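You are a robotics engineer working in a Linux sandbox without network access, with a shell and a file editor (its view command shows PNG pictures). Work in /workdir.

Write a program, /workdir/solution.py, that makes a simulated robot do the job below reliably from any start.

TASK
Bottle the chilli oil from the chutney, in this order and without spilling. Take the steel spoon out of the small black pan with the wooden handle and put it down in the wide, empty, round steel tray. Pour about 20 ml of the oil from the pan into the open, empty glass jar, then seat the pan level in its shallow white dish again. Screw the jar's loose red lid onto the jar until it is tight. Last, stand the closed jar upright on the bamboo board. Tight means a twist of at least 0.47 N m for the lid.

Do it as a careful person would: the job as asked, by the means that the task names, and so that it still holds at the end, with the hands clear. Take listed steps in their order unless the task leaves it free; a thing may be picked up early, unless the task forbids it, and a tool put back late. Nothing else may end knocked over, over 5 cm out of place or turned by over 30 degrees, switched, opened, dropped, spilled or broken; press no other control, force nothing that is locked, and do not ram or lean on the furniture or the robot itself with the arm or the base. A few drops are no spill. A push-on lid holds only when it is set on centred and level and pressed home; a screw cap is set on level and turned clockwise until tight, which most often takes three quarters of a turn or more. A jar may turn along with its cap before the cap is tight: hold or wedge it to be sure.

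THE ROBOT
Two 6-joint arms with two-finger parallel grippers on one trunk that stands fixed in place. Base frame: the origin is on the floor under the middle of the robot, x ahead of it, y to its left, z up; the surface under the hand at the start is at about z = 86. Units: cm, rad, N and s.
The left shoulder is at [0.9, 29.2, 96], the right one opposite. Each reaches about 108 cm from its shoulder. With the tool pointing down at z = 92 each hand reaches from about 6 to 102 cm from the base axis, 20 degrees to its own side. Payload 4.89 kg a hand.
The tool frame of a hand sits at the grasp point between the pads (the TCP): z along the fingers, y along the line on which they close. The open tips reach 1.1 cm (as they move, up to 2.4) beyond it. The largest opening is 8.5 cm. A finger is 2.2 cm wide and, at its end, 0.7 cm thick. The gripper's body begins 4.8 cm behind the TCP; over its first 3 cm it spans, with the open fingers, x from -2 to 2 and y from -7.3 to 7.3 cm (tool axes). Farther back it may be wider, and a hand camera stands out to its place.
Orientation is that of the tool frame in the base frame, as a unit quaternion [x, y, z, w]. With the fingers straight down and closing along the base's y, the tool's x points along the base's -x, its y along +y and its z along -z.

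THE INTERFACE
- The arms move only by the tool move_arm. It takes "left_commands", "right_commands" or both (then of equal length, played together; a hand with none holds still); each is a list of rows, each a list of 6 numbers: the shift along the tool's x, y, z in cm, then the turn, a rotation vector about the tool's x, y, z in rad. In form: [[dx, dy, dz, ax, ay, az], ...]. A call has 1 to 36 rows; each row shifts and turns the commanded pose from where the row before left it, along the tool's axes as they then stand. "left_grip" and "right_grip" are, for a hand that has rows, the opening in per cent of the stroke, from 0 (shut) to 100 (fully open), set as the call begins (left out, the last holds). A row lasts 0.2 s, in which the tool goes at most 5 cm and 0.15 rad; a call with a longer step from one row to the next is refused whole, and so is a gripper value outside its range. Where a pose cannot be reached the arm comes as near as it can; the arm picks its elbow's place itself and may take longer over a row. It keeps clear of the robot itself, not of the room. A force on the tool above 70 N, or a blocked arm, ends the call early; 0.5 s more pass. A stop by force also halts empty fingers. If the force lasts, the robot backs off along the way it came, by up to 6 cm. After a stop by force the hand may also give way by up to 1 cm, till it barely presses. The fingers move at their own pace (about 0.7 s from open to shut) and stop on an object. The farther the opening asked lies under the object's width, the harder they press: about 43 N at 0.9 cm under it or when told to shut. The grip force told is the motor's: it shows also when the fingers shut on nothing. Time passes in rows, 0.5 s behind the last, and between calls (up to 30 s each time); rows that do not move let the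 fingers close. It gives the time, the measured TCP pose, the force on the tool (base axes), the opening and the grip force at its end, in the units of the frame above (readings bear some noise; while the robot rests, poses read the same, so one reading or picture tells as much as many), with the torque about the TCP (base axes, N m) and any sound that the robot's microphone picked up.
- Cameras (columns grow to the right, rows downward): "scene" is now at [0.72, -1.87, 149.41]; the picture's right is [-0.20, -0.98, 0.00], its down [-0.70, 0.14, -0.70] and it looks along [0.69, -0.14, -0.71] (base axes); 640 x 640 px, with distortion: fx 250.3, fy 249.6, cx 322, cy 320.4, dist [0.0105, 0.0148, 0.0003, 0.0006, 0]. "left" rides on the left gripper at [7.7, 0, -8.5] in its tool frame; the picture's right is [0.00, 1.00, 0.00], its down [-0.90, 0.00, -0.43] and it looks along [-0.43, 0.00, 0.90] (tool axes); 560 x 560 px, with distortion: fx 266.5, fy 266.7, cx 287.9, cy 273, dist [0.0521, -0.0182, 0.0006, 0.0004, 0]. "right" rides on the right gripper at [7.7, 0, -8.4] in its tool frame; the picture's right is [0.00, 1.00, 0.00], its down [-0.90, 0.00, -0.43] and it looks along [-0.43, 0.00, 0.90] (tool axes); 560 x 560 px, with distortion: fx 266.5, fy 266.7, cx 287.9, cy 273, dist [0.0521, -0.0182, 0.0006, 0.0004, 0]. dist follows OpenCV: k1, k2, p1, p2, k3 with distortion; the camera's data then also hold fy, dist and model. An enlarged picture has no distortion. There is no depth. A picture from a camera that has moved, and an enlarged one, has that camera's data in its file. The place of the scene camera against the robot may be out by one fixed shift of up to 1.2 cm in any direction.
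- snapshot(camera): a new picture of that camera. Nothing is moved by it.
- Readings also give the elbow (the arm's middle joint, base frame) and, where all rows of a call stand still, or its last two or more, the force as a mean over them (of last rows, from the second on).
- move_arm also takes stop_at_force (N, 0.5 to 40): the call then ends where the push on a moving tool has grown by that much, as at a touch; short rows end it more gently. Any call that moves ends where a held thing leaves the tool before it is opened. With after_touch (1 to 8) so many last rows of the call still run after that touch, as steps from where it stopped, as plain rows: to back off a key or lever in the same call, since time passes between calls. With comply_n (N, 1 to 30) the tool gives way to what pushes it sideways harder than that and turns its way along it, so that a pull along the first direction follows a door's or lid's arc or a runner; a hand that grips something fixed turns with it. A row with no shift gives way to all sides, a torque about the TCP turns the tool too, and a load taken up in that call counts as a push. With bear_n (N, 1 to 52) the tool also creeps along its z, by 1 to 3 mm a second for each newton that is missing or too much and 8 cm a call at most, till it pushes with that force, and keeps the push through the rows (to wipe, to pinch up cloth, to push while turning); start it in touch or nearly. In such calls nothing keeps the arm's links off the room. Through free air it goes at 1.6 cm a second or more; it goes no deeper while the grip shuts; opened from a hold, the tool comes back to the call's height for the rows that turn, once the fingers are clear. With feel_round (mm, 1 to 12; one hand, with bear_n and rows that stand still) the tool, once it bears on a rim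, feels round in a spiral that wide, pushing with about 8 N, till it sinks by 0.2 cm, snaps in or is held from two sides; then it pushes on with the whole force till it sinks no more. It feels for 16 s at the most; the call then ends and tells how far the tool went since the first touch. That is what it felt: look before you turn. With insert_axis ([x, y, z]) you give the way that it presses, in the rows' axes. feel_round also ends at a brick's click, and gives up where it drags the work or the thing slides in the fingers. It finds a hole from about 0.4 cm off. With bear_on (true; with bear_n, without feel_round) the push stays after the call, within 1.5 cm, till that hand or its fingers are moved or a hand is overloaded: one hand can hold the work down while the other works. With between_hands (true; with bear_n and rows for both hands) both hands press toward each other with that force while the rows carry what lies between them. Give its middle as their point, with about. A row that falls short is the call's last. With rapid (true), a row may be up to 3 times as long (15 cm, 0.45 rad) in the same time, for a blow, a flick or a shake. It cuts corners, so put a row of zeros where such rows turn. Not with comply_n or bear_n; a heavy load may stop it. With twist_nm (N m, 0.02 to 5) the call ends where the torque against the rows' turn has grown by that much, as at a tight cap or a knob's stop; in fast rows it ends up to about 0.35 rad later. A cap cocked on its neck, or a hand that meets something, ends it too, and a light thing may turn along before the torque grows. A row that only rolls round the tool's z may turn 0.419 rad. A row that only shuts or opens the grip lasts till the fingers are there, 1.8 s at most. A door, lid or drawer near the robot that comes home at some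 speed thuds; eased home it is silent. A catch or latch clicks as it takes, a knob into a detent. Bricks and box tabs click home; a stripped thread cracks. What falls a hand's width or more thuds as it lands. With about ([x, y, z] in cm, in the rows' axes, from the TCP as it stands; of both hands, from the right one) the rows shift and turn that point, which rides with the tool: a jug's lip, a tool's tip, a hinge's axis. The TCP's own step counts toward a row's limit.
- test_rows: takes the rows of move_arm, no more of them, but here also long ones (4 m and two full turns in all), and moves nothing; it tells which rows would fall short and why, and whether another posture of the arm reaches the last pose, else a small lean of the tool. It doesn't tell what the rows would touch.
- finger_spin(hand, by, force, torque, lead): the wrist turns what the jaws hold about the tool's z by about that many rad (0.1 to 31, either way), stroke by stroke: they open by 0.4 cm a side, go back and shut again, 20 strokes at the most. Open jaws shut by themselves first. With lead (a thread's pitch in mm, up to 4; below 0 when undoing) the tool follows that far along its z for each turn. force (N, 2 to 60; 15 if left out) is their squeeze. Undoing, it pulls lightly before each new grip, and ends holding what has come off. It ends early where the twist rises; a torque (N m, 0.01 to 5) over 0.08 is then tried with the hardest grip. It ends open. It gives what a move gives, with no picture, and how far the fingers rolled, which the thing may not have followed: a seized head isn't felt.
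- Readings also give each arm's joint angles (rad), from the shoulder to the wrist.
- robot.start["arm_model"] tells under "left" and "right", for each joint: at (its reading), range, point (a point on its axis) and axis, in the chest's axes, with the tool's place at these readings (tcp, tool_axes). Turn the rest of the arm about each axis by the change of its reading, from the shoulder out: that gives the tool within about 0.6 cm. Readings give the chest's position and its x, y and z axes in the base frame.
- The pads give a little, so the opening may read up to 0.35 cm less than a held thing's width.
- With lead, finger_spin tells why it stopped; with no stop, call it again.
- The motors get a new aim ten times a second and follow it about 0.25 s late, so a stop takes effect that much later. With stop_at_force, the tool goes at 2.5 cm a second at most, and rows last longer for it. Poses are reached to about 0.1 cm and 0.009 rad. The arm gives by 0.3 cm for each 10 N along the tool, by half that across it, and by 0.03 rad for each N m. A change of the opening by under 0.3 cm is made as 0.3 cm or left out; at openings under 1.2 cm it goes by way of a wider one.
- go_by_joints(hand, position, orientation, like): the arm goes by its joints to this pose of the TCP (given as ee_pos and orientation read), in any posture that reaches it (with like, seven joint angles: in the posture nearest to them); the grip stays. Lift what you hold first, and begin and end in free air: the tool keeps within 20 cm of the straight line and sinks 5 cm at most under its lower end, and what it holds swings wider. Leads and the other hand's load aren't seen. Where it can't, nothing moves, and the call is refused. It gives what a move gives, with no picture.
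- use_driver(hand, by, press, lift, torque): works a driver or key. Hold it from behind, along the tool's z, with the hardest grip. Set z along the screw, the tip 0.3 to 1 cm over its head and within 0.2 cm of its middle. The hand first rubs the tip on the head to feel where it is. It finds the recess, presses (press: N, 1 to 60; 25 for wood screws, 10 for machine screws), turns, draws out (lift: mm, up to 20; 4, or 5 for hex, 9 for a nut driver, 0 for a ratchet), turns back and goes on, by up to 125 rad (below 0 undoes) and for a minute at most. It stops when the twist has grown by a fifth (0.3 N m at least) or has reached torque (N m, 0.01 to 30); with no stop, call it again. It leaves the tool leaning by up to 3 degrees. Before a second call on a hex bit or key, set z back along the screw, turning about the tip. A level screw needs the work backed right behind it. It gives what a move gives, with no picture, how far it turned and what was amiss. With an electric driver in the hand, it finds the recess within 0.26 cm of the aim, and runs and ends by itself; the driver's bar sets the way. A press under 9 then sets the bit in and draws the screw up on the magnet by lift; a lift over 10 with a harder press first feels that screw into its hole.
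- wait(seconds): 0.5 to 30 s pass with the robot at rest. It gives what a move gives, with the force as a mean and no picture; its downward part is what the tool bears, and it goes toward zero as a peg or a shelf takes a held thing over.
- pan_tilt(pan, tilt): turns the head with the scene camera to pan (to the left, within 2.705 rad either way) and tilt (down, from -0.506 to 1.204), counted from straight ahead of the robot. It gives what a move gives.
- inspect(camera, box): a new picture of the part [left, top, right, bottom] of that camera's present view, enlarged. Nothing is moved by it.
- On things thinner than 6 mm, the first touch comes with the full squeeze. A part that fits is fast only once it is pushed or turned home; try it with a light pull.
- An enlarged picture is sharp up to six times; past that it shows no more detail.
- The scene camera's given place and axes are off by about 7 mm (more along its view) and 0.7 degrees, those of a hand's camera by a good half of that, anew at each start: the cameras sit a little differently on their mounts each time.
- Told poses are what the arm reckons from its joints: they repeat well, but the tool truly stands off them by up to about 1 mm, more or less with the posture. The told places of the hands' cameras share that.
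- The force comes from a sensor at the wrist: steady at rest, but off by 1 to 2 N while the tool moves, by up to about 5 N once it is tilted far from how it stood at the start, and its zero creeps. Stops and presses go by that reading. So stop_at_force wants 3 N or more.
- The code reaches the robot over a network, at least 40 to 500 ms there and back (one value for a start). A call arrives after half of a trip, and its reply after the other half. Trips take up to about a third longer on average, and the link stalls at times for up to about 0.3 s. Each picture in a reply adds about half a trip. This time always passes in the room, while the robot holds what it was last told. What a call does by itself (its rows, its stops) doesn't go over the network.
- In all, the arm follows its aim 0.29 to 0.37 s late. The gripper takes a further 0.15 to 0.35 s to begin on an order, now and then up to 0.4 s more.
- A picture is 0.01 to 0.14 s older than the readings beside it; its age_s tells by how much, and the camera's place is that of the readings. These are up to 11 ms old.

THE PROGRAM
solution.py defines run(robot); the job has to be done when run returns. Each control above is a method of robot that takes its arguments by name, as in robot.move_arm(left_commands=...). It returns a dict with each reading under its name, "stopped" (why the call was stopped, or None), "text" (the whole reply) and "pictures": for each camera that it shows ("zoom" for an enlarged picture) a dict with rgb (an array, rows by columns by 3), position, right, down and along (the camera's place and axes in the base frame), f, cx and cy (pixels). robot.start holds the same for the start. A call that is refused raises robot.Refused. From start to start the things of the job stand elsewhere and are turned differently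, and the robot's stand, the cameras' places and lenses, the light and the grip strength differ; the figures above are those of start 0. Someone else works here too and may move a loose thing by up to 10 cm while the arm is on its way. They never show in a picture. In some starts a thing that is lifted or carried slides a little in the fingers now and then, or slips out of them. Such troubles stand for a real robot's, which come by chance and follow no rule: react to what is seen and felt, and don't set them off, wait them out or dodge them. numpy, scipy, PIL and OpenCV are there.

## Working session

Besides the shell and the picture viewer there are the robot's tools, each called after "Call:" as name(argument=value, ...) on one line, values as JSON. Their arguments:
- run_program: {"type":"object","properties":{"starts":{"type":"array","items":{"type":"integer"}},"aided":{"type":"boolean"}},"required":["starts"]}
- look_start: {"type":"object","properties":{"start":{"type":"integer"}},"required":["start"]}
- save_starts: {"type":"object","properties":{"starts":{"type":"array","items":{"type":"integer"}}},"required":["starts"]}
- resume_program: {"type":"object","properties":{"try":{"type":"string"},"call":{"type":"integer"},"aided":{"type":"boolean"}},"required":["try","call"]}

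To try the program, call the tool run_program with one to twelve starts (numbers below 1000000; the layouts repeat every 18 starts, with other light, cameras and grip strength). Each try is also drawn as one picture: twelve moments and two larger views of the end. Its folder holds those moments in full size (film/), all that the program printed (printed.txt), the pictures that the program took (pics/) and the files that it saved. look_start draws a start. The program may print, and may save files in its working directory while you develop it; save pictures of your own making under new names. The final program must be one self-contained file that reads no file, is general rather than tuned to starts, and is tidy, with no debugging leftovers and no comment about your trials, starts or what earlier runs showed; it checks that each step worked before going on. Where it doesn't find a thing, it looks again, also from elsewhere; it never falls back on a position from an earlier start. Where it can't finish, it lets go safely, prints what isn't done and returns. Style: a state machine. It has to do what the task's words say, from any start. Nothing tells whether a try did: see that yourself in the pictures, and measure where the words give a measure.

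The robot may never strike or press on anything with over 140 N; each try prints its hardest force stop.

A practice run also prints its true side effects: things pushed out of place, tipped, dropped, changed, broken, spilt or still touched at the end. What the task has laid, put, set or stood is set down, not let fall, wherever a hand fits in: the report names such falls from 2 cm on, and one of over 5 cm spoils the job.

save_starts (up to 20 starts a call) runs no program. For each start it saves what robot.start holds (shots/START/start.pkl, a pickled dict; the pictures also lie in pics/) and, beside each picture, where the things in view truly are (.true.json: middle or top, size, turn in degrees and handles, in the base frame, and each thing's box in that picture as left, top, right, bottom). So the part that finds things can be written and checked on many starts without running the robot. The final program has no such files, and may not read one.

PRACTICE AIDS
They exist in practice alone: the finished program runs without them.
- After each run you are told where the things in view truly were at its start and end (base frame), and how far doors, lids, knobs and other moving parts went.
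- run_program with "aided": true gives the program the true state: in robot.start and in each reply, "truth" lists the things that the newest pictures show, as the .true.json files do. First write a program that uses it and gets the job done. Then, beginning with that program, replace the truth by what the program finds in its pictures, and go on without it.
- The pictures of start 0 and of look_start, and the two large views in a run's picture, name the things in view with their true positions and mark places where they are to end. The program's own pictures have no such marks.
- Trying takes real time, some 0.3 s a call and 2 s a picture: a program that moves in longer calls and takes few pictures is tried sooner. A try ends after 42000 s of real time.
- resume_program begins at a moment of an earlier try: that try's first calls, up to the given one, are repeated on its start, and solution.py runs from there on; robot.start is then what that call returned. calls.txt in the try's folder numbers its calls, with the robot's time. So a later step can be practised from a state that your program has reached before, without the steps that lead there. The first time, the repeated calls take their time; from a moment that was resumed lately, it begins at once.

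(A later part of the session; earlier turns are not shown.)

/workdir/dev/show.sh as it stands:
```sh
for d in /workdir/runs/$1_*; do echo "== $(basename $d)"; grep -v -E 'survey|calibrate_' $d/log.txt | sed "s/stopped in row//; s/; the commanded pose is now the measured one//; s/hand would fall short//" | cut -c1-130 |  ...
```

```bash
cd /workdir/dev && cat p2_motion.py && sed -n 1,50p tail.py
```

```text
# ---------------------------------------------------------------- the hands

Pose = namedtuple("Pose", "place axes")
Pace = namedtuple("Pace", "shift turn")          # cm and rad for each row
BRISK, STEADY, GENTLE, CREEP = Pace(4.0, 0.13), Pace(2.0, 0.06), Pace(0.8, 0.03), Pace(0.2, 0.02)

STROKE = 8.5                                     # the jaws' largest opening
LENS = np.array([7.7, 0.0, -8.45])               # the hand camera in the tool's axes
CLEAR = COUNTER + 16.0                           # a TCP this high passes over the things of the job


class Trouble(Exception):
    """A step did not go as it should."""


class Lost(Trouble):
    """A thing is not where it was last seen."""

    def __init__(self, name):
        super().__init__(f"the {name} is not in sight")
        self.name = name


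def aim(heading, dip=90.0):
    """Tool axes with the fingers this far below the heading, and the camera above or ahead of them."""
    cos, sin = np.cos(np.radians(dip)), np.sin(np.radians(dip))
    return axes(level(heading) * cos - UP * sin, level(heading) * sin + UP * cos)


def shifted(pose, by):
    return Pose(pose.place + by, pose.axes)


def raised(pose, by):
    return shifted(pose, UP * by)


def overhead(point, tool, height):
    """The pose with the camera straight above this point, and the TCP this much higher than it."""
    return Pose(point + UP * height - tool @ LENS * [1, 1, 0], tool)


def at_least(pose, z):
    return raised(pose, max(z - pose.place[2], 0))


def turn_between(a, b):
    """The rotation vector from one pose's axes to another's, in the first one's axes."""
    return Rotation.from_matrix(a.axes.T @ b.axes).as_rotvec()


class Hand:
    """One arm with its gripper and camera. Both hands share the newest readings."""

    def __init__(self, robot, side, readings, rest):
        self.robot, self.side, self.readings, self.rest = robot, side, readings, rest
        self.mount = np.zeros(6)
        self.taken = None         # the pose in which the jaws last took something

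    def call(self, control, **arguments):
        """Use one of the robot's controls; gives why it stopped early, or None."""
        self.readings.update(getattr(self.robot, control)(**arguments))
        return self.readings["stopped"]

    def read(self, name):
        return np.array(self.readings[f"{self.side}_{name}"])

    @property
    def pose(self):
        return Pose(self.read("ee_pos"), Rotation.from_quat(self.read("orientation")).as_matrix())

    def holds(self, widths=(0.1, STROKE)):
        """Whether the jaws press on something of a width in this range."""
        return widths[0] < self.read("width") < widths[1] and self.read("grasp_force") > 8

    def rows(self, poses, pace):
        rows, start = [], self.pose
        for end in poses:
            shift, swing = end.place - start.place, turn_between(start, end)
            count = int(max(np.linalg.norm(shift) / pace.shift, np.linalg.norm(swing) / pace.turn)) + 1
            for i in range(count):
                now = start.axes @ Rotation.from_rotvec(swing * i / count).as_matrix()
                rows.append((np.r_[shift @ now, swing] / count).tolist())
            start = end
        return rows

    def play(self, rows, opening=None, **options):
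        """Run rows, with the opening in cm; gives why they stopped early, or None."""
        if opening is not None:
            options[f"{self.side}_grip"] = float(np.clip(100 * opening / STROKE, 0, 100))
        for first in range(0, len(rows), 36):
            stopped = self.call("move_arm", **{f"{self.side}_commands": rows[first:first + 36]}, **options)
            if stopped:
                return stopped
        return None

    def go(self, *poses, pace=BRISK, **options):
        """Go through these poses in straight lines and make sure of the last."""
        stopped = self.play(self.rows(poses, pace), **options)
        if stopped:
            raise Trouble(f"the {self.side} hand stopped: {stopped}")
        if (np.linalg.norm(self.pose.place - poses[-1].place) > 0.8
                or np.linalg.norm(turn_between(self.pose, poses[-1])) > 0.06):
            raise Trouble(f"the {self.side} hand fell short")

    def way_to(self, pose):
        """The way up, over the things and down."""
        if np.linalg.norm(pose.place - self.pose.place) < 2.5:
            return [pose]
        return [at_least(self.pose, CLEAR), at_least(pose, CLEAR), pose]

    def travel(self, pose, **options):
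        way = self.way_to(pose)
        if not self.can_go(*way):
            raise Trouble(f"the {self.side} hand cannot reach there")
        self.go(*way, **options)

    def can_go(self, *poses):
        answer = self.robot.test_rows(**{f"{self.side}_commands": self.rows(poses, Pace(100.0, 1.0))})
        return "every row is in reach" in answer["text"]

    def lower(self, depth, force):
        """Sink till the hand feels this force; gives whether it did."""
        stopped = self.play(self.rows([raised(self.pose, -depth)], CREEP), stop_at_force=force)
        if stopped and "force" not in stopped:
            raise Trouble(f"the {self.side} hand stopped: {stopped}")
        return bool(stopped)

    def open(self, opening=STROKE):
        self.play([[0.0] * 6], opening)

    def shut(self, opening=0.0):
        self.play([[0.0] * 6], opening)
        self.taken = self.pose

    def withdraw(self):
        self.travel(self.rest, pace=STEADY if self.holds() else BRISK)

    def put_back(self):
        """Set what the jaws hold down where they took it, let go and leave."""
        if self.holds():
            if np.linalg.norm(self.pose.place - self.taken.place) > 1.0:
                self.travel(raised(self.taken, 1.5), pace=STEADY)
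                self.lower(2.0, 5)
            self.open(self.read("width") + 2)
        self.withdraw()

    def look(self):
        return View(self.robot.snapshot(camera=self.side)["pictures"][self.side], self.mount)

    def magnify(self, view, point, half):
        """An enlarged picture of what lies round this point in the present view."""
        half = min(half * view.scale(point), view.size / 2 - 1)
        middle = np.clip(view.project(point), half, view.size - 1 - half)
        box = [int(side) for side in (*(middle - half), *(middle + half))]
        return View(self.robot.inspect(camera=self.side, box=box)["pictures"]["zoom"], self.mount)


import pickle, glob
RESUME = None
DROPS = []
STOP = None
PLAN = {}
def log(*a, to='log.txt'):
    with open(to, 'a') as f: f.write(' '.join(str(round(float(x), 2)) if isinstance(x, (float, np.floating)) else str(x) for x in a) + '\n')
def print(*a):
    log(*a); log(*a, to='trace.txt')
def trace(*a): log('      ', *a, to='trace.txt')
class Counting:
    def __init__(s, robot, n=0): s._r, s.n, s.grip, s.moves, s.state = robot, n, {'left': 0, 'right': 0}, Counter(), None
    def __getattr__(s, k):
        v = getattr(s._r, k)
        if k in ('start', 'Refused'): return v
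        def f(**a):
            if k == 'move_arm':
                h = 'left' if 'left_commands' in a else 'right'
                s.grip[h] = a.get(h + '_grip', s.grip[h]); s.moves[h] += 1
                for d in DROPS:
                    if d[:2] == (s.state, h[0].upper() + str(s.moves[h])):
                        DROPS.remove(d); rows = a[h + '_commands']; i = max(1, int(len(rows) * d[2])); s.n += 3
                        r = v(**{**a, h + '_commands': rows[:i]}); print('   DROP at', np.array(r[h + '_ee_pos']))
                        v(**{h + '_commands': [[0.0] * 6] * 2, h + '_grip': min(100, (r[h + '_width'] + d[3]) / 0.085)})
                        r = dict(v(**{h + '_commands': [[0.0] * 6], h + '_grip': s.grip[h]})); r['stopped'] = 'dropped on purpose'
                        return r
            s.n += 1
            r = v(**a)
            if k == 'test_rows':
                if 'every row is in reach' not in r['text']: print('   TEST', r['text'][:200])
                return r
            if k == 'move_arm':
                h = 'left' if 'left_commands' in a else 'right'
                trace(s.n, r['t'], h[0].upper(), len(a[h + '_commands']), np.array(r[h + '_ee_pos']), 'F', np.array(r[h + '_force']), 'Tz', r[h + '_ft_torque'][2], 'w', r[h + '_width'], r[h + '_grasp_force'], (r['stopped'] or '')[:75])
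            if any(w in r['text'] for w in ('short', 'heard', 'sound', 'thud', 'click', 'crack', 'left the')):
                print('   TEXT', s.n, [l[:150] for l in r['text'].split('\n') if not l.startswith(('left_', 'right_', 'chest', 'head', 'left joints', 'right joints'))])
            return r
        return f
def traced(name, show):
    f = globals()[name]
    def g(*a, **k):
        r = f(*a, **k); trace(name, *show(a, k, r)); return r
    globals()[name] = g
NAMES = {RING: 'ring', LID: 'lid', CAP: 'cap', PAN: 'pan', DISH: 'dish'}
traced('fit_outline', lambda a, k, r: (NAMES[a[1]], k.get('freedom', a[4] if len(a) > 4 else 2), r.centre, 'd', r.centre - a[2], 'tilt', tilt_of(r.normal), 'share', r.share))
traced('find_handle', lambda a, k, r: (r is not None and azimuth_of(r) % 360,))
traced('find_spoke', lambda a, k, r: r)
traced('find_lying_spoon', lambda a, k, r: r)
```

```bash
cd /workdir/dev && cat p1_vision.py
```

```text
"""Bottle the chilli oil: spoon into the tray, pour, seat the pan, cap the jar, jar onto the board.

Lengths are in cm and in the base frame, angles in degrees unless said otherwise.
The right hand takes the spoon and the pan and then holds the jar. The left hand watches
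the oil's level from the side, screws the lid on and carries the jar to the board.
"""
from collections import Counter, namedtuple
from functools import cached_property

import cv2
import numpy as np
from numpy.lib.stride_tricks import sliding_window_view
from scipy.ndimage import gaussian_filter1d, map_coordinates
from scipy.optimize import least_squares
from scipy.spatial.transform import Rotation

# ---------------------------------------------------------------- sizes of the things

COUNTER = 86.0
NEAREST = 26.0                           # nearer than this is the robot, not the counter
BOARD_TOP = COUNTER + 1.8
TRAY_RADIUS, TRAY_RIM = 9.9, COUNTER + 1.6
DISH_RADIUS, DISH_RIM = 6.8, BOARD_TOP + 2.8
PAN_RADIUS, PAN_RIM = 6.66, BOARD_TOP + 6.2
PAN_FALLEN = COUNTER + 6.5               # between its rim's heights on the counter and on the board
PAN_BELLY = np.array([[1.5, 0.3], [3.0, 1.2], [4.4, 2.4], [5.2, 3.8]])   # down and in from the rim
HANDLE_END, HANDLE_RADIUS, HANDLE_DROP = 21.4, 1.2, 0.45                 # from the rim's middle
JAR_RADIUS, JAR_MOUTH = 3.6, COUNTER + 8.8
RING_TOP = COUNTER + 7.27                # the red ring under the jar's neck
LID_LOOSE, LID_SET, LID_TIGHT = COUNTER + 1.5, COUNTER + 9.33, COUNTER + 9.05   # heights of its top
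THREAD_PITCH = 0.4
OIL_RADIUS, OIL_FLOOR = 3.33, COUNTER + 0.45
SPOON_OUTLINE = [(-8.3, 0.0), (-7.8, 0.85), (-6.8, 1.5), (-5.1, 1.85), (-3.7, 1.3), (-3.0, 0.35),
                 (1.2, 0.48), (7.2, 0.82), (8.3, 0.2)]   # from its middle, and its half width there

OIL_WANTED, OIL_LEEWAY, PUDDLE = 20.0, 2.0, 4.0             # ml
TWIST_SNUG, TWIST_ENOUGH, TWIST_WANTED = 0.25, 0.57, 0.68   # N m

UP = np.array([0.0, 0.0, 1.0])
LEFT_BASE, RIGHT_BASE = np.array([6.0, 42.0, 96.0]), np.array([6.0, -42.0, 96.0])


# ---------------------------------------------------------------- geometry

def unit(v):
    v = np.asarray(v, float)
    return v / np.linalg.norm(v)


def level(azimuth):
    """The level unit vector, or vectors, at this azimuth."""
    a = np.radians(azimuth)
    return np.stack([np.cos(a), np.sin(a), 0 * a], -1)


def azimuth_of(v):
    return np.degrees(np.arctan2(v[1], v[0]))


def wrapped(angle):
    return (angle + 180) % 360 - 180


def tilt_of(normal):
    return np.degrees(np.arccos(np.clip(normal[2], -1, 1)))


def at_height(point, z):
    return np.array([point[0], point[1], z])


def apart(a, b):
    """The distance of two points as seen from above."""
    return np.hypot(a[0] - b[0], a[1] - b[1])


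def turn(axis, angle):
    return Rotation.from_rotvec(unit(axis) * np.radians(angle)).as_matrix()


def axes(z, x):
    """The axes with this z whose x lies nearest to the given one."""
    z = unit(z)
    x = unit(np.asarray(x, float) - z * np.dot(x, z))
    return np.column_stack([x, np.cross(z, x), z])


def upright(normal):
    """The least turn that makes this normal point up."""
    return Rotation.align_vectors([UP], [normal])[0].as_matrix()


# ---------------------------------------------------------------- pictures

class View:
    """A picture with its camera. mount is the camera's shift and turn on its mount, in its own axes."""

    def __init__(self, picture, mount=np.zeros(6)):
        self.picture = picture
        told = np.column_stack([picture["right"], picture["down"], picture["along"]])
        self.place = np.asarray(picture["position"], float) + told @ mount[:3]
        self.axes = told @ Rotation.from_rotvec(mount[3:]).as_matrix()
        self.rgb = picture["rgb"].astype(np.float32)
        self.size = self.rgb.shape[0]

    @cached_property
    def red(self):
        """High on red things; about zero on grey ones and on bamboo."""
        return self.rgb @ np.float32([2.2, -3.75, 1.55]) / (self.rgb[..., 0] + 100)

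    @cached_property
    def scarlet(self):
        """High on the lid, also where it shines, but not on the dark oil."""
        return np.maximum(self.red - 0.45 * np.clip((160 - self.rgb[..., 0]) / 60, 0, 1), 0)

    @cached_property
    def light(self):
        return np.log(self.rgb.mean(2) + 25)

    @cached_property
    def white(self):
        """High on steel and china; low on bamboo and on the pan."""
        return np.log(self.rgb.min(2) + 25)

    @cached_property
    def yellow(self):
        return (self.rgb[..., 1] - self.rgb[..., 2]) / (self.rgb[..., 1] + self.rgb[..., 2] + 20)

    def project(self, points):
        p = (np.asarray(points, float) - self.place) @ self.axes
        depth = np.maximum(p[..., 2], 1e-3)
        x, y = np.clip(p[..., 0] / depth, -1.6, 1.6), np.clip(p[..., 1] / depth, -1.6, 1.6)
        k1, k2, p1, p2, k3 = self.picture.get("dist", np.zeros(5))
        r2 = x * x + y * y
        gain = 1 + r2 * (k1 + r2 * (k2 + r2 * k3))
        u = x * gain + 2 * p1 * x * y + p2 * (r2 + 2 * x * x)
        v = y * gain + p1 * (r2 + 2 * y * y) + 2 * p2 * x * y
        f = self.picture["f"]
        return np.stack([f * u + self.picture["cx"], self.picture.get("fy", f) * v + self.picture["cy"]], -1)

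    def scale(self, point):
        """Pixels for each cm at this point."""
        return self.picture["f"] / max((point - self.place) @ self.axes[:, 2], 1.0)

    def sees(self, points):
        uv = self.project(points)
        return ((uv > 0) & (uv < self.size - 1)).all(-1)

    def sample(self, image, points, grain):
        """The image's values at these points, smoothed over grain cm."""
        middle = np.reshape(points, (-1, 3)).mean(0)
        smooth = cv2.GaussianBlur(image, (0, 0), float(np.clip(grain * self.scale(middle), 0.5, 6)))
        uv = self.project(points)
        return map_coordinates(smooth, [uv[..., 1], uv[..., 0]], order=1, mode="nearest")


class Plan:
    """A square of a picture as seen from above, for things at the height of its middle."""

    STEP = 0.25
    BEARINGS = np.arange(0, 360, 11.25)

    def __init__(self, view, middle, half):
        self.view, self.middle = view, middle
        ticks = np.arange(-half, half + 1e-6, self.STEP)
        self.points = middle + np.stack(np.meshgrid(ticks, ticks, [0.0], indexing="ij"), -1)[:, :, 0]
        self.seen = view.sees(self.points)

    def of(self, image, grain=0.1):
        return self.view.sample(image, self.points, grain).astype(np.float32)

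    def usual(self, values):
        return np.median(values[self.seen]) if self.seen.any() else 0.0

    def around(self, values, radius):
        """For each bearing, the map of the values that lie that far off in that direction."""
        flags = cv2.INTER_LINEAR | cv2.WARP_INVERSE_MAP
        return np.array([cv2.warpAffine(values, np.float32([[1, 0, dy], [0, 1, dx]]), values.shape,
                                        flags=flags, borderMode=cv2.BORDER_REPLICATE)
                         for dx, dy, _ in level(self.BEARINGS) * radius / self.STEP])

    def best(self, score, reach, least):
        """The point with the highest score within reach of the middle, if it scores enough."""
        within = (np.abs(self.points - self.middle).max(-1) <= reach) & (self.points[..., 0] > NEAREST)
        score = np.where(self.seen & within, score, -np.inf)
        spot = np.unravel_index(score.argmax(), score.shape)
        return self.points[spot] if score[spot] >= least else None


def mostly(stack, share=0.7):
    """The value that this share of the stack reaches."""
    k = int((1 - share) * len(stack))
    return np.partition(stack, k, axis=0)[k]


Lying = namedtuple("Lying", "score middle azimuth")


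def find_lid(view, near, reach):
    """A red disc."""
    plan = Plan(view, near, reach + 5)
    red = plan.of(view.scarlet)
    inside = np.minimum(plan.around(red, 2.5), plan.around(red, 1.0))
    edge = plan.around(red, 2.7) - plan.around(red, 3.4)
    return plan.best(mostly(inside - plan.around(red, 4.8), 0.8) + 0.3 * edge.mean(0), reach, 0.25)


def find_jar(view, near, reach):
    """A thin red ring."""
    plan = Plan(view, near, reach + 4)
    red = plan.of(view.red)
    beside = np.maximum(np.minimum(plan.around(red, 2.0), plan.around(red, 2.45)), plan.around(red, 3.75))
    return plan.best(mostly(plan.around(red, 2.87) - beside), reach, 0.05)


def find_pan(view, near, reach):
    """A black bowl with a reddish handle."""
    plan = Plan(view, near, reach + 20)
    light = plan.of(view.light)
    wall = plan.around(light, 6.1)
    dark = mostly(plan.usual(light) - wall) + 0.5 * (plan.around(light, 7.2) - wall).mean(0)
    red = cv2.dilate(plan.of(view.red, 0.3), np.ones((9, 9)))
    handle = (np.minimum(plan.around(red, 13.5), plan.around(red, 16.0)) - plan.usual(red)).max(0)
    return plan.best(dark - 8 * np.maximum(0.2 - handle, 0), reach, 0.3)


def find_tray(view, near, reach):
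    """A wide round rim with nothing coloured, dark or speckled inside."""
    plan = Plan(view, near, reach + 11)
    light, yellow, red = plan.of(view.light), plan.of(view.yellow), plan.of(view.red)
    rings = np.array([plan.around(light, TRAY_RADIUS + d) for d in (-0.5, -0.25, 0.0, 0.25, 0.5)])
    rim = np.minimum(np.ptp(rings, axis=0), 0.4)
    colour = np.abs(yellow - plan.usual(yellow)) + np.abs(red - plan.usual(red))
    dark = np.maximum(plan.usual(light) - light - 0.3, 0)
    speckles = np.abs(light - cv2.blur(light, (9, 9)))
    return plan.best(mostly(rim) + rim.mean(0) - cv2.blur(4 * colour + dark + 2 * speckles, (45, 45)), reach, 0.1)


def find_dish(view, near, reach):
    """A white disc on the board."""
    plan = Plan(view, near, reach + 8)
    white = plan.of(view.white)
    edge = plan.around(white, DISH_RADIUS - 0.4) - plan.around(white, DISH_RADIUS + 0.4)
    return plan.best(mostly(edge, 0.5) + edge.mean(0), reach, 0.1)


def find_stand(view, near, gap):
    """A bare spot well inside the bamboo board; gap tells how far a point is from the pan."""
    plan = Plan(view, near, 32)
    bamboo = plan.seen & (plan.of(view.yellow, 0.4) > 0.12) & (plan.of(view.red, 0.4) < 0.3)
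    inside = cv2.distanceTransform(np.pad(bamboo, 1).astype(np.uint8), cv2.DIST_L2, 5)[1:-1, 1:-1] * plan.STEP
    room = np.minimum(inside, gap(plan.points) - 3)
    from_left_arm = np.linalg.norm(plan.points - LEFT_BASE, axis=-1)
    return plan.best(np.minimum(room, 7.5) - 0.1 * np.maximum(from_left_arm - 65, 0), 32, 4.0)


def find_spoke(view, centre, profile, azimuths, offsets=np.zeros(1)):
    """A rod that runs outward from the centre: its azimuth, its offset to the left and its contrast.

    The profile's rows give the rod's distance from the centre, its rise and its half width.
    """
    reach, rise, half = np.array([np.interp(np.linspace(profile[0][0], profile[-1][0], 16),
                                            [row[0] for row in profile], column)
                                  for column in np.transpose(profile)])[..., None]
    outward, across = level(azimuths)[:, None, None], level(azimuths + 90)[:, None, None]
    line = centre + outward * reach + UP * rise + across * offsets[:, None, None]
    probes = line + across * np.array([-half - 0.4, -half + 0.2, half - 0.2, half + 0.4])[:, None, None]
    colour = np.log(np.stack([view.sample(view.rgb[..., c], probes, 0.1) for c in range(3)]) + 25)
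    edges = np.linalg.norm(colour[:, [1, 2]] - colour[:, [0, 3]], axis=0).min(0) * view.sees(line)
    score = gaussian_filter1d(mostly(np.moveaxis(edges, -1, 0)) + edges.mean(-1), 1.0, axis=0)
    a, o = np.unravel_index(score.argmax(), score.shape)
    return azimuths[a], offsets[o], score[a, o]


def find_handle(view, pan, normal=UP):
    """The direction of the pan's wooden handle, reddish and darker than what lies beside it, or None."""
    frame = axes(normal, [1, 0, 0])
    outward, across = (level(np.arange(0, 360, 0.25) + quarter) @ frame.T for quarter in (0, 90))
    line = pan + outward * np.linspace(13, 15.5, 6)[:, None, None] - normal * HANDLE_DROP
    probes = line + across * np.array([-1.45, -0.85, 0.85, 1.45])[:, None, None, None]
    red = view.sample(view.red, probes, 0.2)[[1, 2]].mean((0, 1)) * view.sees(line).all(0)
    green = np.log(view.sample(view.rgb[..., 1], probes, 0.12) + 25).mean(1)
    edges = green[[0, 3]] - green[[1, 2]]
    score = gaussian_filter1d((edges.min(0) + edges.mean(0)) * (red > 0.15), 2.0, mode="wrap")
    return outward[score.argmax()] if score.max() > 0.15 else None


def find_lying_spoon(view, near, reach):
    """The best fit of a spoon's outline: its score, its middle and the azimuth in which its handle points."""
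    plan, margin = Plan(view, near, reach + 10), int(10 / Plan.STEP)
    slope = np.gradient(plan.of(view.white, 0.12)) * plan.seen
    slope = slope[0] + 1j * slope[1]
    grain = slope ** 2 / (np.abs(slope) ** 2 + 0.04 ** 2)
    windows = sliding_window_view(grain.astype(np.complex64), (len(grain) - 2 * margin,) * 2)

    def edges(points, runs):
        cells = np.round(points / plan.STEP) + margin * (1 + 1j)
        return -np.tensordot(runs.conj() ** 2, windows[cells.real.astype(int), cells.imag.astype(int)], 1).real

    along = np.arange(-8.0, 8.1, 0.5)
    side = along + 1j * np.interp(along, *np.transpose(SPOON_OUTLINE))
    parts = [(part, np.gradient(part) / np.abs(np.gradient(part))) for part in np.split(side, [10, 22])]
    fits = []
    for azimuth in np.arange(0, 360, 2.0):
        spin = np.exp(1j * np.radians(azimuth))
        scores = [(edges(mirror(part) * spin, mirror(run) * spin)
                   - np.maximum(edges(mirror(part + 0.9j) * spin, mirror(run) * spin), 0)) / len(part)
                  for part, run in parts for mirror in (np.asarray, np.conj)]
        score = (np.mean(scores, axis=0) + np.min(scores, axis=0)) / 2
        i, j = np.unravel_index(score.argmax(), score.shape)
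        fits.append(Lying(score[i, j], plan.points[i + margin, j + margin], azimuth))
    return max(fits, key=lambda fit: fit.score)


def oil_in_jar(view, jar):
    """Millilitres of oil, from the dark band on the jar's near wall; a puddle counts as PUDDLE."""
    step = 0.02
    bearings = azimuth_of(view.place - jar) + np.arange(-45, 46, 3)
    heights = np.arange(-0.6, 1.7, step)
    wall = at_height(jar, OIL_FLOOR) + OIL_RADIUS * level(bearings)[:, None] + UP * heights[:, None]
    shade = np.median(view.sample(view.rgb[..., 1], wall, 0.01), axis=0)
    shade /= np.median(shade[:15])
    dark = shade < 0.47
    if shade.min() > 0.4 or not dark[heights < 0.4].any():
        return PUDDLE if np.sort(shade)[10] < 0.75 else 0.0
    bottom = dark.argmax()
    top = bottom + np.r_[dark[bottom:], False].argmin()
    return max((top - bottom) * step * np.pi * OIL_RADIUS ** 2, PUDDLE)


Outline = namedtuple("Outline", "radius height image outward least")
RING = Outline(3.03, 0.12, "red", -1, 0.06)
LID = Outline(3.02, 1.4, "red", -1, 0.06)
PAN = Outline(PAN_RADIUS, 0.0, "light", 1, 0.08)
CAP = Outline(3.0, 2.1, "scarlet", -1, 0.04)     # the lid on the jar, down to the ring
DISH = Outline(DISH_RADIUS, 0.0, "white", -1, 0.06)

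Fit = namedtuple("Fit", "centre normal share")
WIDE = (2.0, 1.0, 0.5, 0.25, 0.15)               # how far off an edge is sought, round by round
USUAL, NARROW = WIDE[1:], WIDE[2:]


def fit_outline(view, outline, centre, normal=UP, freedom=2, spans=USUAL):
    """Fit a round thing's outline to the edges near it.

    freedom 2 moves the middle of its top sideways, 3 also up and down, and 5 tilts it as well.
    The fit's share is the part of the outline that lies on an edge.
    """
    image = cv2.GaussianBlur(getattr(view, outline.image), (0, 0), 0.8)
    bearings = np.arange(0, 360, 3.0)
    for span in spans:
        frame = axes(normal, [1, 0, 0])
        near_side = level(bearings) @ frame.T @ (view.place - centre) > outline.radius

        def pixels(change, turned=0.0):
            change = np.r_[change, np.zeros(5 - len(change))]
            points = outline.radius * level(bearings + turned) - np.outer(near_side * outline.height, UP)
            return view.project(centre + change[:3] + points @ axes(normal + frame[:, :2] @ change[3:], [1, 0, 0]).T)

        line = pixels([])
        across = (pixels([], 1.0) - pixels([], -1.0)) @ [[0, -1], [1, 0]]
        across /= np.copysign(np.hypot(*across.T)[:, None] + 1e-9, (across * (line - line.mean(0))).sum())
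        reach = max(span * view.scale(centre), 2.0)
        probes = line[:, None] + across[:, None] * np.arange(-reach - 0.75, reach + 0.76, 0.25)[:, None]
        values = map_coordinates(image, [probes[..., 1], probes[..., 0]], order=1, mode="nearest")
        steps = outline.outward * (values[:, 6:] - values[:, :-6])
        edge, found = probes[np.arange(len(line)), steps.argmax(1) + 3], steps.max(1) > outline.least
        if found.mean() < 0.2:
            return Fit(centre, normal, 0.0)
        result = least_squares(lambda change: ((pixels(change) - edge) * across).sum(1)[found],
                               np.zeros(freedom), loss="cauchy", f_scale=max(0.5, reach / 6))
        change = np.r_[result.x, np.zeros(5 - freedom)]
        centre, normal = centre + change[:3], unit(normal + frame[:, :2] @ change[3:])
    return Fit(centre, normal, (np.abs(result.fun) < max(1.2, 0.06 * view.scale(centre))).sum() / len(bearings))


def solve_mount(sightings):
    """A hand camera's shift and turn on its mount, from where it saw the jar's ring from several sides.

    Each sighting is a view and the ring's middle as found in it. Also gives the worst misfit.
    """
    guess = np.mean([centre for _, centre in sightings], axis=0)

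    def misfits(x):
        ring = at_height(guess + np.r_[x[7:], 0], RING_TOP)
        seen = [(view, (centre - view.place) @ view.axes * (1 + x[6])) for view, centre in sightings]
        return np.concatenate([view.place + view.axes @ (x[:3] + ray + np.cross(x[3:6], ray)) - ring
                               for view, ray in seen])

    likely = np.array([0.3, 0.3, 0.3, 0.006, 0.006, 0.006, 0.004])
    x = least_squares(lambda x: np.r_[misfits(x) / 0.04, x[:7] / likely], np.zeros(9)).x
    return x[:6], np.abs(misfits(x)).max()
```

Call:
run_program(starts=[2,8,5,14,15])

```text
start 2: the program ran to its end; ended at 439 s after 300 calls; force stops 0; side effects: none; picture: runs/025_start2/film.png
truly, at the start (base frame, cm): steel spoon middle [82.7, -5.1, 93.0], turned -84.0 degrees; spice tin lid middle [45.6, -28.0, 86.8], turned 83.0 degrees; tempering pan middle [76.2, -1.9, 91.7], turned -90.0 degrees; chutney jar middle [56.1, -10.1, 90.4], turned 21.0 degrees; dish top [82.4, 0.3, 88.6], turned -90.0 degrees; bamboo board middle [81.3, 3.5, 86.9], turned -94.0 degrees; lid middle [52.0, 22.0, 86.7], turned -90.0 degrees
truly, at the end (base frame, cm): steel spoon middle [45.9, -27.9, 87.1], turned -81.0 degrees; spice tin lid middle [45.6, -28.0, 86.8], turned 83.0 degrees; tempering pan middle [76.3, -1.8, 91.7], turned -91.0 degrees; chutney jar middle [57.3, -11.1, 90.4], turned 19.0 degrees; dish top [82.4, 0.4, 88.6], turned -90.0 degrees; bamboo board middle [81.3, 3.5, 86.9], turned -94.0 degrees; rock salt cup middle [70.3, -41.5, 88.2], turned -90.0 degrees; turmeric cup middle [74.2, -36.1, 88.2], turned -90.0 degrees; round spice tin middle [76.0, -41.5, 88.6], turned -90.0 degrees; split gram cup middle [74.2, -46.9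, 88.2], turned -90.0 degrees; chilli flakes cup middle [80.6, -38.2, 88.2], turned -90.0 degrees; cumin seeds cup middle [80.6, -44.9, 88.2], turned -90.0 degrees; lid middle [52.6, 16.0, 86.7], turned 153.0 degrees; garlic clove middle [68.2, 39.2, 87.0], turned -142.0 degrees
truly, parts that move: small burner knob turns from 0 (shut) to 160 (open) degrees: 0 at the start, 0 to 0 on the way, 0 at the end; right counter cupboard door turns from 0 (shut) to 94 (open) degrees: 0 at the start, 0 to 0 on the way, 0 at the end; top left counter drawer slides from 0 (shut) to 705 (open) mm: 0 at the start, 0 to 0 on the way, 0 at the end

start 8: the program ran to its end; ended at 173 s after 119 calls; force stops 0; side effects: spoon was dropped, not set down; picture: runs/025_start8/film.png
truly, at the start (base frame, cm): steel spoon middle [82.7, -5.0, 93.0], turned -84.0 degrees; spice tin lid middle [48.7, -27.9, 86.8], turned -79.0 degrees; tempering pan middle [76.2, -1.9, 91.7], turned -90.0 degrees; chutney jar middle [48.7, -9.3, 90.4], turned 92.0 degrees; dish top [82.4, 0.4, 88.6], turned -90.0 degrees; bamboo board middle [81.3, 3.5, 86.9], turned -94.0 degrees; lid middle [52.0, 22.0, 86.7], turned -90.0 degrees
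truly, at the end (base frame, cm): steel spoon middle [65.3, -32.2, 88.9], turned -62.0 degrees; spice tin lid middle [48.7, -27.9, 86.8], turned -79.0 degrees; tempering pan middle [76.2, -1.9, 91.7], turned -90.0 degrees; chutney jar middle [48.7, -9.3, 90.4], turned 92.0 degrees; bamboo board middle [81.3, 3.5, 86.9], turned -94.0 degrees; lid middle [52.0, 22.0, 86.7], turned -90.0 degrees; rock salt cup middle [70.3, -41.5, 88.2], turned -90.0 degrees; turmeric cup middle [74.2, -36.1, 88.2], turned -90.0 degrees; split gram cup middle [74.2, -46.9, 88.2], turned -90.0 degrees; round spice tin middle [76.0, -41.5, 88.6], turned -90.0 degrees; garlic clove middle [68.2, 39.2, 87.0], turned -142.0 degrees
truly, parts that move: small burner knob turns from 0 (shut) to 160 (open) degrees: 0 at the start, 0 to 0 on the way, 0 at the end

start 5: the program ran to its end; ended at 203 s after 118 calls; force stops 0; side effects: spoon was dropped, not set down; picture: runs/025_start5/film.png
truly, at the start (base frame, cm): steel spoon middle [82.7, -5.1, 93.0], turned -84.0 degrees; spice tin lid middle [46.3, -28.5, 86.8], turned 123.0 degrees; tempering pan middle [76.2, -1.9, 91.7], turned -90.0 degrees; chutney jar middle [40.7, 18.1, 90.4], turned 110.0 degrees; dish top [82.4, 0.3, 88.6], turned -90.0 degrees; bamboo board middle [81.3, 3.5, 86.9], turned -94.0 degrees; lid middle [52.0, 22.0, 86.7], turned -90.0 degrees; garlic clove middle [68.2, 39.2, 87.0], turned -142.0 degrees; garlic clove middle [71.4, 37.3, 87.0], turned -90.0 degrees; garlic clove middle [68.8, 42.9, 87.0], turned 126.0 degrees; small steel plate middle [71.0, 40.5, 86.8], turned -90.0 degrees; garlic clove middle [74.0, 39.9, 87.0], turned 2.0 degrees; garlic clove middle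 [72.5, 43.0, 87.0], turned 94.0 degrees
truly, at the end (base frame, cm): steel spoon middle [64.9, -27.1, 86.7], turned -84.0 degrees; spice tin lid middle [46.3, -28.5, 86.8], turned 123.0 degrees; tempering pan middle [76.2, -1.9, 91.7], turned -90.0 degrees; chutney jar middle [40.7, 18.1, 90.4], turned 110.0 degrees; bamboo board middle [81.3, 3.5, 86.9], turned -94.0 degrees; lid middle [52.0, 22.0, 86.7], turned -90.0 degrees; rock salt cup middle [70.3, -41.5, 88.2], turned -90.0 degrees; turmeric cup middle [74.2, -36.1, 88.2], turned -90.0 degrees; split gram cup middle [74.2, -46.9, 88.2], turned -90.0 degrees; round spice tin middle [76.0, -41.5, 88.6], turned -90.0 degrees; garlic clove middle [68.2, 39.2, 87.0], turned -142.0 degrees

start 14: the program ran to its end; ended at 187 s after 137 calls; force stops 0; side effects: spoon was dropped, not set down; picture: runs/025_start14/film.png
truly, at the start (base frame, cm): steel spoon middle [87.7, 0.0, 93.0], turned -84.0 degrees; spice tin lid middle [48.5, -11.6, 86.8], turned 3.0 degrees; tempering pan middle [81.2, 3.1, 91.7], turned -90.0 degrees; chutney jar middle [54.0, 9.2, 90.4], turned -100.0 degrees; dish top [87.4, 5.4, 88.6], turned -90.0 degrees; bamboo board middle [86.3, 8.5, 86.9], turned -94.0 degrees; lid middle [57.0, 27.0, 86.7], turned -90.0 degrees
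truly, at the end (base frame, cm): steel spoon middle [56.4, -16.9, 87.8], turned -64.0 degrees; spice tin lid middle [48.1, -11.4, 86.8], turned 1.0 degrees; tempering pan middle [81.2, 3.1, 91.7], turned -90.0 degrees; chutney jar middle [54.0, 9.2, 90.4], turned -100.0 degrees; bamboo board middle [86.3, 8.5, 86.9], turned -94.0 degrees; lid middle [57.0, 27.0, 86.7], turned -90.0 degrees; rock salt cup middle [75.3, -36.5, 88.2], turned -90.0 degrees
truly, parts that move: left counter cupboard door turns from 0 (shut) to 94 (open) degrees: 0 at the start, 0 to 0 on the way, 0 at the end; small burner knob turns from 0 (shut) to 160 (open) degrees: 0 at the start, 0 to 0 on the way, 0 at the end

start 15: the program ran to its end; ended at 393 s after 260 calls; force stops 0; side effects: none; picture: runs/025_start15/film.png
truly, at the start (base frame, cm): steel spoon middle [82.7, -5.0, 93.0], turned -84.0 degrees; spice tin lid middle [46.0, -33.8, 86.8], turned -63.0 degrees; tempering pan middle [76.2, -1.9, 91.7], turned -90.0 degrees; chutney jar middle [53.2, -8.0, 90.4], turned 145.0 degrees; dish top [82.4, 0.4, 88.6], turned -90.0 degrees; bamboo board middle [81.3, 3.5, 86.9], turned -94.0 degrees; lid middle [52.0, 22.0, 86.7], turned -90.0 degrees
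truly, at the end (base frame, cm): steel spoon middle [45.8, -34.1, 87.1], turned -81.0 degrees; spice tin lid middle [46.0, -33.8, 86.8], turned -63.0 degrees; tempering pan middle [76.4, -1.7, 91.7], turned -92.0 degrees; chutney jar middle [74.8, 19.0, 92.2], turned 141.0 degrees; dish top [82.4, 0.4, 88.6], turned -90.0 degrees; bamboo board middle [81.3, 3.5, 86.9], turned -94.0 degrees; rock salt cup middle [70.3, -41.5, 88.2], turned -90.0 degrees; turmeric cup middle [74.2, -36.1, 88.2], turned -90.0 degrees; round spice tin middle [76.0, -41.5, 88.6], turned -90.0 degrees; split gram cup middle [74.2, -46.9, 88.2], turned -90.0 degrees; chilli flakes cup middle [80.6, -38.1, 88.2], turned -90.0 degrees; cumin seeds cup middle [80.6, -44.9, 88.2], turned -90.0 degrees; garlic clove middle [68.2, 39.2, 87.0], turned -142.0 degrees
truly, parts that move: small burner knob turns from 0 (shut) to 160 (open) degrees: 0 at the start, 0 to 0 on the way, 0 at the end; right counter cupboard door turns from 0 (shut) to 94 (open) degrees: 0 at the start, 0 to 0 on the way, 0 at the end; top left counter drawer slides from 0 (shut) to 705 (open) mm: 0 at the start, 0 to 0 on the way, 0 at the end; left counter cupboard door turns from 0 (shut) to 94 (open) degrees: 0 at the start, 0 to 0 on the way, 0 at the end
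```

```bash
cd /workdir/dev && sh show.sh 025 2500
```

```text
== 025_start14
 54 take_spoon| TEST right : row 4 (row 4: joint 3 at its end (1 is at the shoulder); short by 0.8 cm and 0.0 rad; no clear posture reaches the| 74 lay_spoon| DROP at [ 57.81 -18.21 102.47]| the right hand stopped: dropped on purpose| 83 lay_spoon| 85 look_for_spoon| 91 pick_up_spoon| 110 lay_spoon| the tray is not in sight| 116 lay_spoon| the tray is not in sight| 134 lay_spoon| the tray is not in sight| 152 lay_spoon| the tray is not in sight|Not done: spoon in the tray; about 20 ml of oil in the jar; pan level in its dish; lid tight; jar on the board|
== 025_start15
 59 take_spoon| 78 lay_spoon| 98 turn_wrist| 109 take_pan| 125 watch_jar| 140 pour| 20 ml of oil are in the jar| 209 seat_pan| 229 check_pan| 236 choose_stand| 242 take_lid| 256 set_lid| 272 check_lid| 275 hold_jar| 293 screw_lid| 352 tighten_lid| the lid took 0.74 N m after 261 degrees| 367 stand_jar| 385 check_jar|The job is done.|
== 025_start2
 58 take_spoon| 79 lay_spoon| 100 turn_wrist| 110 take_pan| 126 watch_jar| DROP at [70.6 -8.5 96.32]| the right hand stopped: dropped on purpose| 136 watch_jar| 138 take_pan| TEXT 104 ['t: 140.6', ' 3 (right hand): the held thing left the tool']| the left hand stopped: 3 (right hand): the held thing left the tool| 141 take_pan| 157 watch_jar| 170 pour| 23 ml of oil are in the jar| 238 seat_pan| 256 check_pan| 264 choose_stand| 269 take_lid| 284 set_lid| DROP at [ 56.66 9.48 101.97]| the left hand stopped: dropped on purpose| 292 set_lid| 294 check_lid| 299 take_lid| 314 set_lid| the lid did not slip over the jar's neck| 344 set_lid| the lid did not slip over the jar's neck| 370 set_lid| the lid did not slip over the jar's neck| 397 set_lid| the lid did not slip over the jar's neck|Not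 done: lid tight; jar on the board|
== 025_start5
 62 take_spoon| 84 lay_spoon| DROP at [ 64.74 -24.75 103.15]| the right hand stopped: dropped on purpose| 93 lay_spoon| 95 look_for_spoon| 102 pick_up_spoon| 124 lay_spoon| the tray is not in sight| 131 lay_spoon| the tray is not in sight| 149 lay_spoon| the tray is not in sight| 168 lay_spoon| the tray is not in sight|Not done: spoon in the tray; about 20 ml of oil in the jar; pan level in its dish; lid tight; jar on the board|
== 025_start8
 54 take_spoon| 74 lay_spoon| DROP at [ 74.21 -17.73 103.57]| the right hand stopped: dropped on purpose| 81 lay_spoon| 82 look_for_spoon| 89 pick_up_spoon| 107 lay_spoon| TEXT 82 ['t: 112.2', 'heard: thud', ' 13 (right hand): the held thing left the tool']| the right hand stopped: 13 (right hand): the held thing left the tool| 112 lay_spoon| 114 look_for_spoon| 119 pick_up_spoon| 138 lay_spoon| the tray is not in sight| 143 lay_spoon| the tray is not in sight|Not done: spoon in the tray; about 20 ml of oil in the jar; pan level in its dish; lid tight; jar on the board|
```

```bash
cd /workdir/runs && ls 025_start5 025_start5/pics | head -80; grep -n "" 025_start5/trace.txt | sed -n '60,140p' | cut -c1-200
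```

```text
025_start5:
calls.txt
film
film.png
log.txt
pics
printed.txt
solution.py
state_000_survey.pkl
state_007_calibrate_left.pkl
state_026_calibrate_right.pkl
state_043_take_spoon.pkl
state_056_lay_spoon.pkl
state_061_lay_spoon.pkl
state_062_look_for_spoon.pkl
state_066_pick_up_spoon.pkl
state_076_lay_spoon.pkl
state_086_lay_spoon.pkl
state_096_lay_spoon.pkl
state_106_lay_spoon.pkl
trace.txt

025_start5/pics:
000_left.json
000_left.png
000_right.json
000_right.png
000_scene.json
000_scene.png
008_scene.json
008_scene.png
013_left.json
013_left.png
015_left.json
015_left.png
016_zoom.json
016_zoom.png
019_left.json
019_left.png
020_zoom.json
020_zoom.png
022_left.json
022_left.png
023_zoom.json
023_zoom.png
026_left.json
026_left.png
027_zoom.json
027_zoom.png
036_right.json
036_right.png
039_right.json
039_right.png
040_zoom.json
040_zoom.png
042_right.json
042_right.png
043_zoom.json
043_zoom.png
046_right.json
046_right.png
047_zoom.json
047_zoom.png
050_right.json
050_right.png
051_zoom.json
051_zoom.png
057_right.json
057_right.png
062_right.json
062_right.png
082_right.json
082_right.png
087_right.json
087_right.png
100_right.json
100_right.png
107_scene.json
107_scene.png
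112_right.json
60:   DROP at [ 64.74 -24.75 103.15]
61:         the right hand stopped: dropped on purpose
62:   93 s  lay_spoon
63:       places {'pan': [82.6, -0.1, 94.2], 'jar': [40.7, 18.2, 93.3], 'lid': [52.0, 22.8, 87.5], 'tray': [46.5, -28.0, 87.6], 'spoon': [83.4, -10.0, 97.3]} tilt 24.0
64:   95 s  look_for_spoon
65:       places {'pan': [82.6, -0.1, 94.2], 'jar': [40.7, 18.2, 93.3], 'lid': [52.0, 22.8, 87.5], 'tray': [46.5, -28.0, 87.6], 'spoon': [64.8, -24.7, 103.1]} tilt 24.0
66:       65 101.5 R 17 [ 72.   -22.11 105.04] F [ 0.   0.4 -0.3] Tz 0.0 w 2.96 0.0 
67:       find_lying_spoon 0.4 [ 64.5  -26.72  86.8 ] 280.0
68:       find_lying_spoon 0.43 [ 64.5  -26.97  88.6 ] 282.0
69:  102 s  pick_up_spoon
70:       places {'pan': [82.6, -0.1, 94.2], 'jar': [40.7, 18.2, 93.3], 'lid': [52.0, 22.8, 87.5], 'tray': [46.5, -28.0, 87.6], 'spoon': [64.5, -27.0, 88.6]} tilt 24.0
71:       69 108.8 R 14 [ 62.91 -19.5   99.58] F [-0.5  0.6  0.5] Tz 0.01 w 2.96 0.2 
72:       find_lying_spoon 0.38 [ 64.25 -25.97  86.8 ] 282.0
73:       find_lying_spoon 0.42 [ 64.5  -26.72  88.6 ] 280.0
74:       71 111.2 R 5 [ 64.67 -28.27  97.78] F [ 0.   0.3 -0.3] Tz 0.0 w 2.96 0.1 
75:       72 114.5 R 8 [ 64.79 -28.19  91.74] F [-0.6  0.2  0.2] Tz 0.0 w 2.96 0.1 
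76:       73 119.1 R 23 [ 64.82 -28.09  88.39] F [0.1 0.  1.6] Tz 0.0 w 2.96 0.0 stopped in row 19 (right hand): the force on the tool changed by as much as
77:       74 120.2 R 1 [ 64.85 -28.09  88.5 ] F [-0.2  0.   0.4] Tz 0.0 w 2.96 0.1 
78:       75 121.7 R 1 [ 64.85 -28.09  88.5 ] F [-0.6  0.5  0.1] Tz 0.0 w 1.12 18.2 
79:       76 123.7 R 6 [ 64.8  -28.1   92.57] F [-0.1  0.2 -0.4] Tz -0.01 w 1.12 18.2 
80:  124 s  lay_spoon
81:       places {'pan': [82.6, -0.1, 94.2], 'jar': [40.7, 18.2, 93.3], 'lid': [52.0, 22.8, 87.5], 'tray': [46.5, -28.0, 87.6], 'spoon': [64.5, -27.0, 88.6]} tilt 24.0
82:       79 131.0 R 21 [ 43.39  -9.87 102.14] F [-0.3  0.4 -0.8] Tz 0.0 w 1.12 18.4 
83:         the tray is not in sight
84:  131 s  lay_spoon
85:       82 132.9 L 1 [ 36.    39.95 118.01] F [-0.5  0.   0.6] Tz -0.02 w 8.52 0.1 
86:       84 139.3 R 26 [ 44.98 -32.08 117.93] F [-0.2  0.5 -0.4] Tz -0.01 w 1.12 18.8 
87:       places {'pan': [82.6, -0.1, 94.2], 'jar': [40.7, 18.2, 93.3], 'lid': [52.0, 22.8, 87.5], 'tray': [46.5, -28.0, 87.6], 'spoon': [64.5, -27.0, 88.6]} tilt 24.0
88:       89 149.3 R 26 [ 43.3   -9.83 102.11] F [-0.2  0.   0. ] Tz 0.0 w 1.12 18.2 
89:         the tray is not in sight
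90:  149 s  lay_spoon
91:       92 151.8 L 1 [ 35.99  40.06 118.02] F [ 0.  -0.5  0.4] Tz -0.02 w 8.52 0.0 
92:       94 158.2 R 26 [ 44.95 -32.1  117.96] F [ 0.1  0.7 -0.4] Tz -0.01 w 1.12 18.6 
93:       places {'pan': [82.6, -0.1, 94.2], 'jar': [40.7, 18.2, 93.3], 'lid': [52.0, 22.8, 87.5], 'tray': [46.5, -28.0, 87.6], 'spoon': [64.5, -27.0, 88.6]} tilt 24.0
94:       99 168.2 R 26 [ 43.36  -9.77 102.24] F [ 0.7 -0.5 -0.1] Tz 0.0 w 1.08 18.5 
95:         the tray is not in sight
96:  168 s  lay_spoon
97:       102 170.1 L 1 [ 36.01  39.97 118.03] F [ 0.2 -0.2  0.4] Tz 0.0 w 8.52 0.1 
98:       104 176.5 R 26 [ 45.09 -31.94 118.02] F [ 0.4  0.7 -0.5] Tz 0.01 w 1.08 18.9 
99:       places {'pan': [82.6, -0.1, 94.2], 'jar': [40.7, 18.2, 93.3], 'lid': [52.0, 22.8, 87.5], 'tray': [46.5, -28.0, 87.6], 'spoon': [64.5, -27.0, 88.6]} tilt 24.0
100:       109 186.7 R 26 [ 43.37  -9.93 102.11] F [ 0.  -0.1 -0.1] Tz -0.01 w 1.08 19.0 
101:         the tray is not in sight
102:       112 188.7 L 1 [ 36.01  39.96 117.95] F [-0.3  0.   0.7] Tz 0.0 w 8.52 0.1 
103:       114 194.4 R 23 [ 64.95 -28.18  90.11] F [-0.1  0.4  0.1] Tz 0.02 w 1.08 18.8 
104:       115 197.3 R 11 [ 64.94 -28.13  88.59] F [-0.5 -0.1  1.5] Tz 0.01 w 1.08 19.0 stopped in row 10 (right hand): the force on the tool changed by as much as
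105:       116 198.8 R 1 [ 64.94 -28.13  88.58] F [-0.5  0.2  0.6] Tz 0.0 w 3.04 0.1 
106:       118 203.1 R 16 [ 44.95 -32.02 118.  ] F [ 0.3  0.4 -0.2] Tz -0.01 w 3.04 0.0 
107:Not done: spoon in the tray; about 20 ml of oil in the jar; pan level in its dish; lid tight; jar on the board
```

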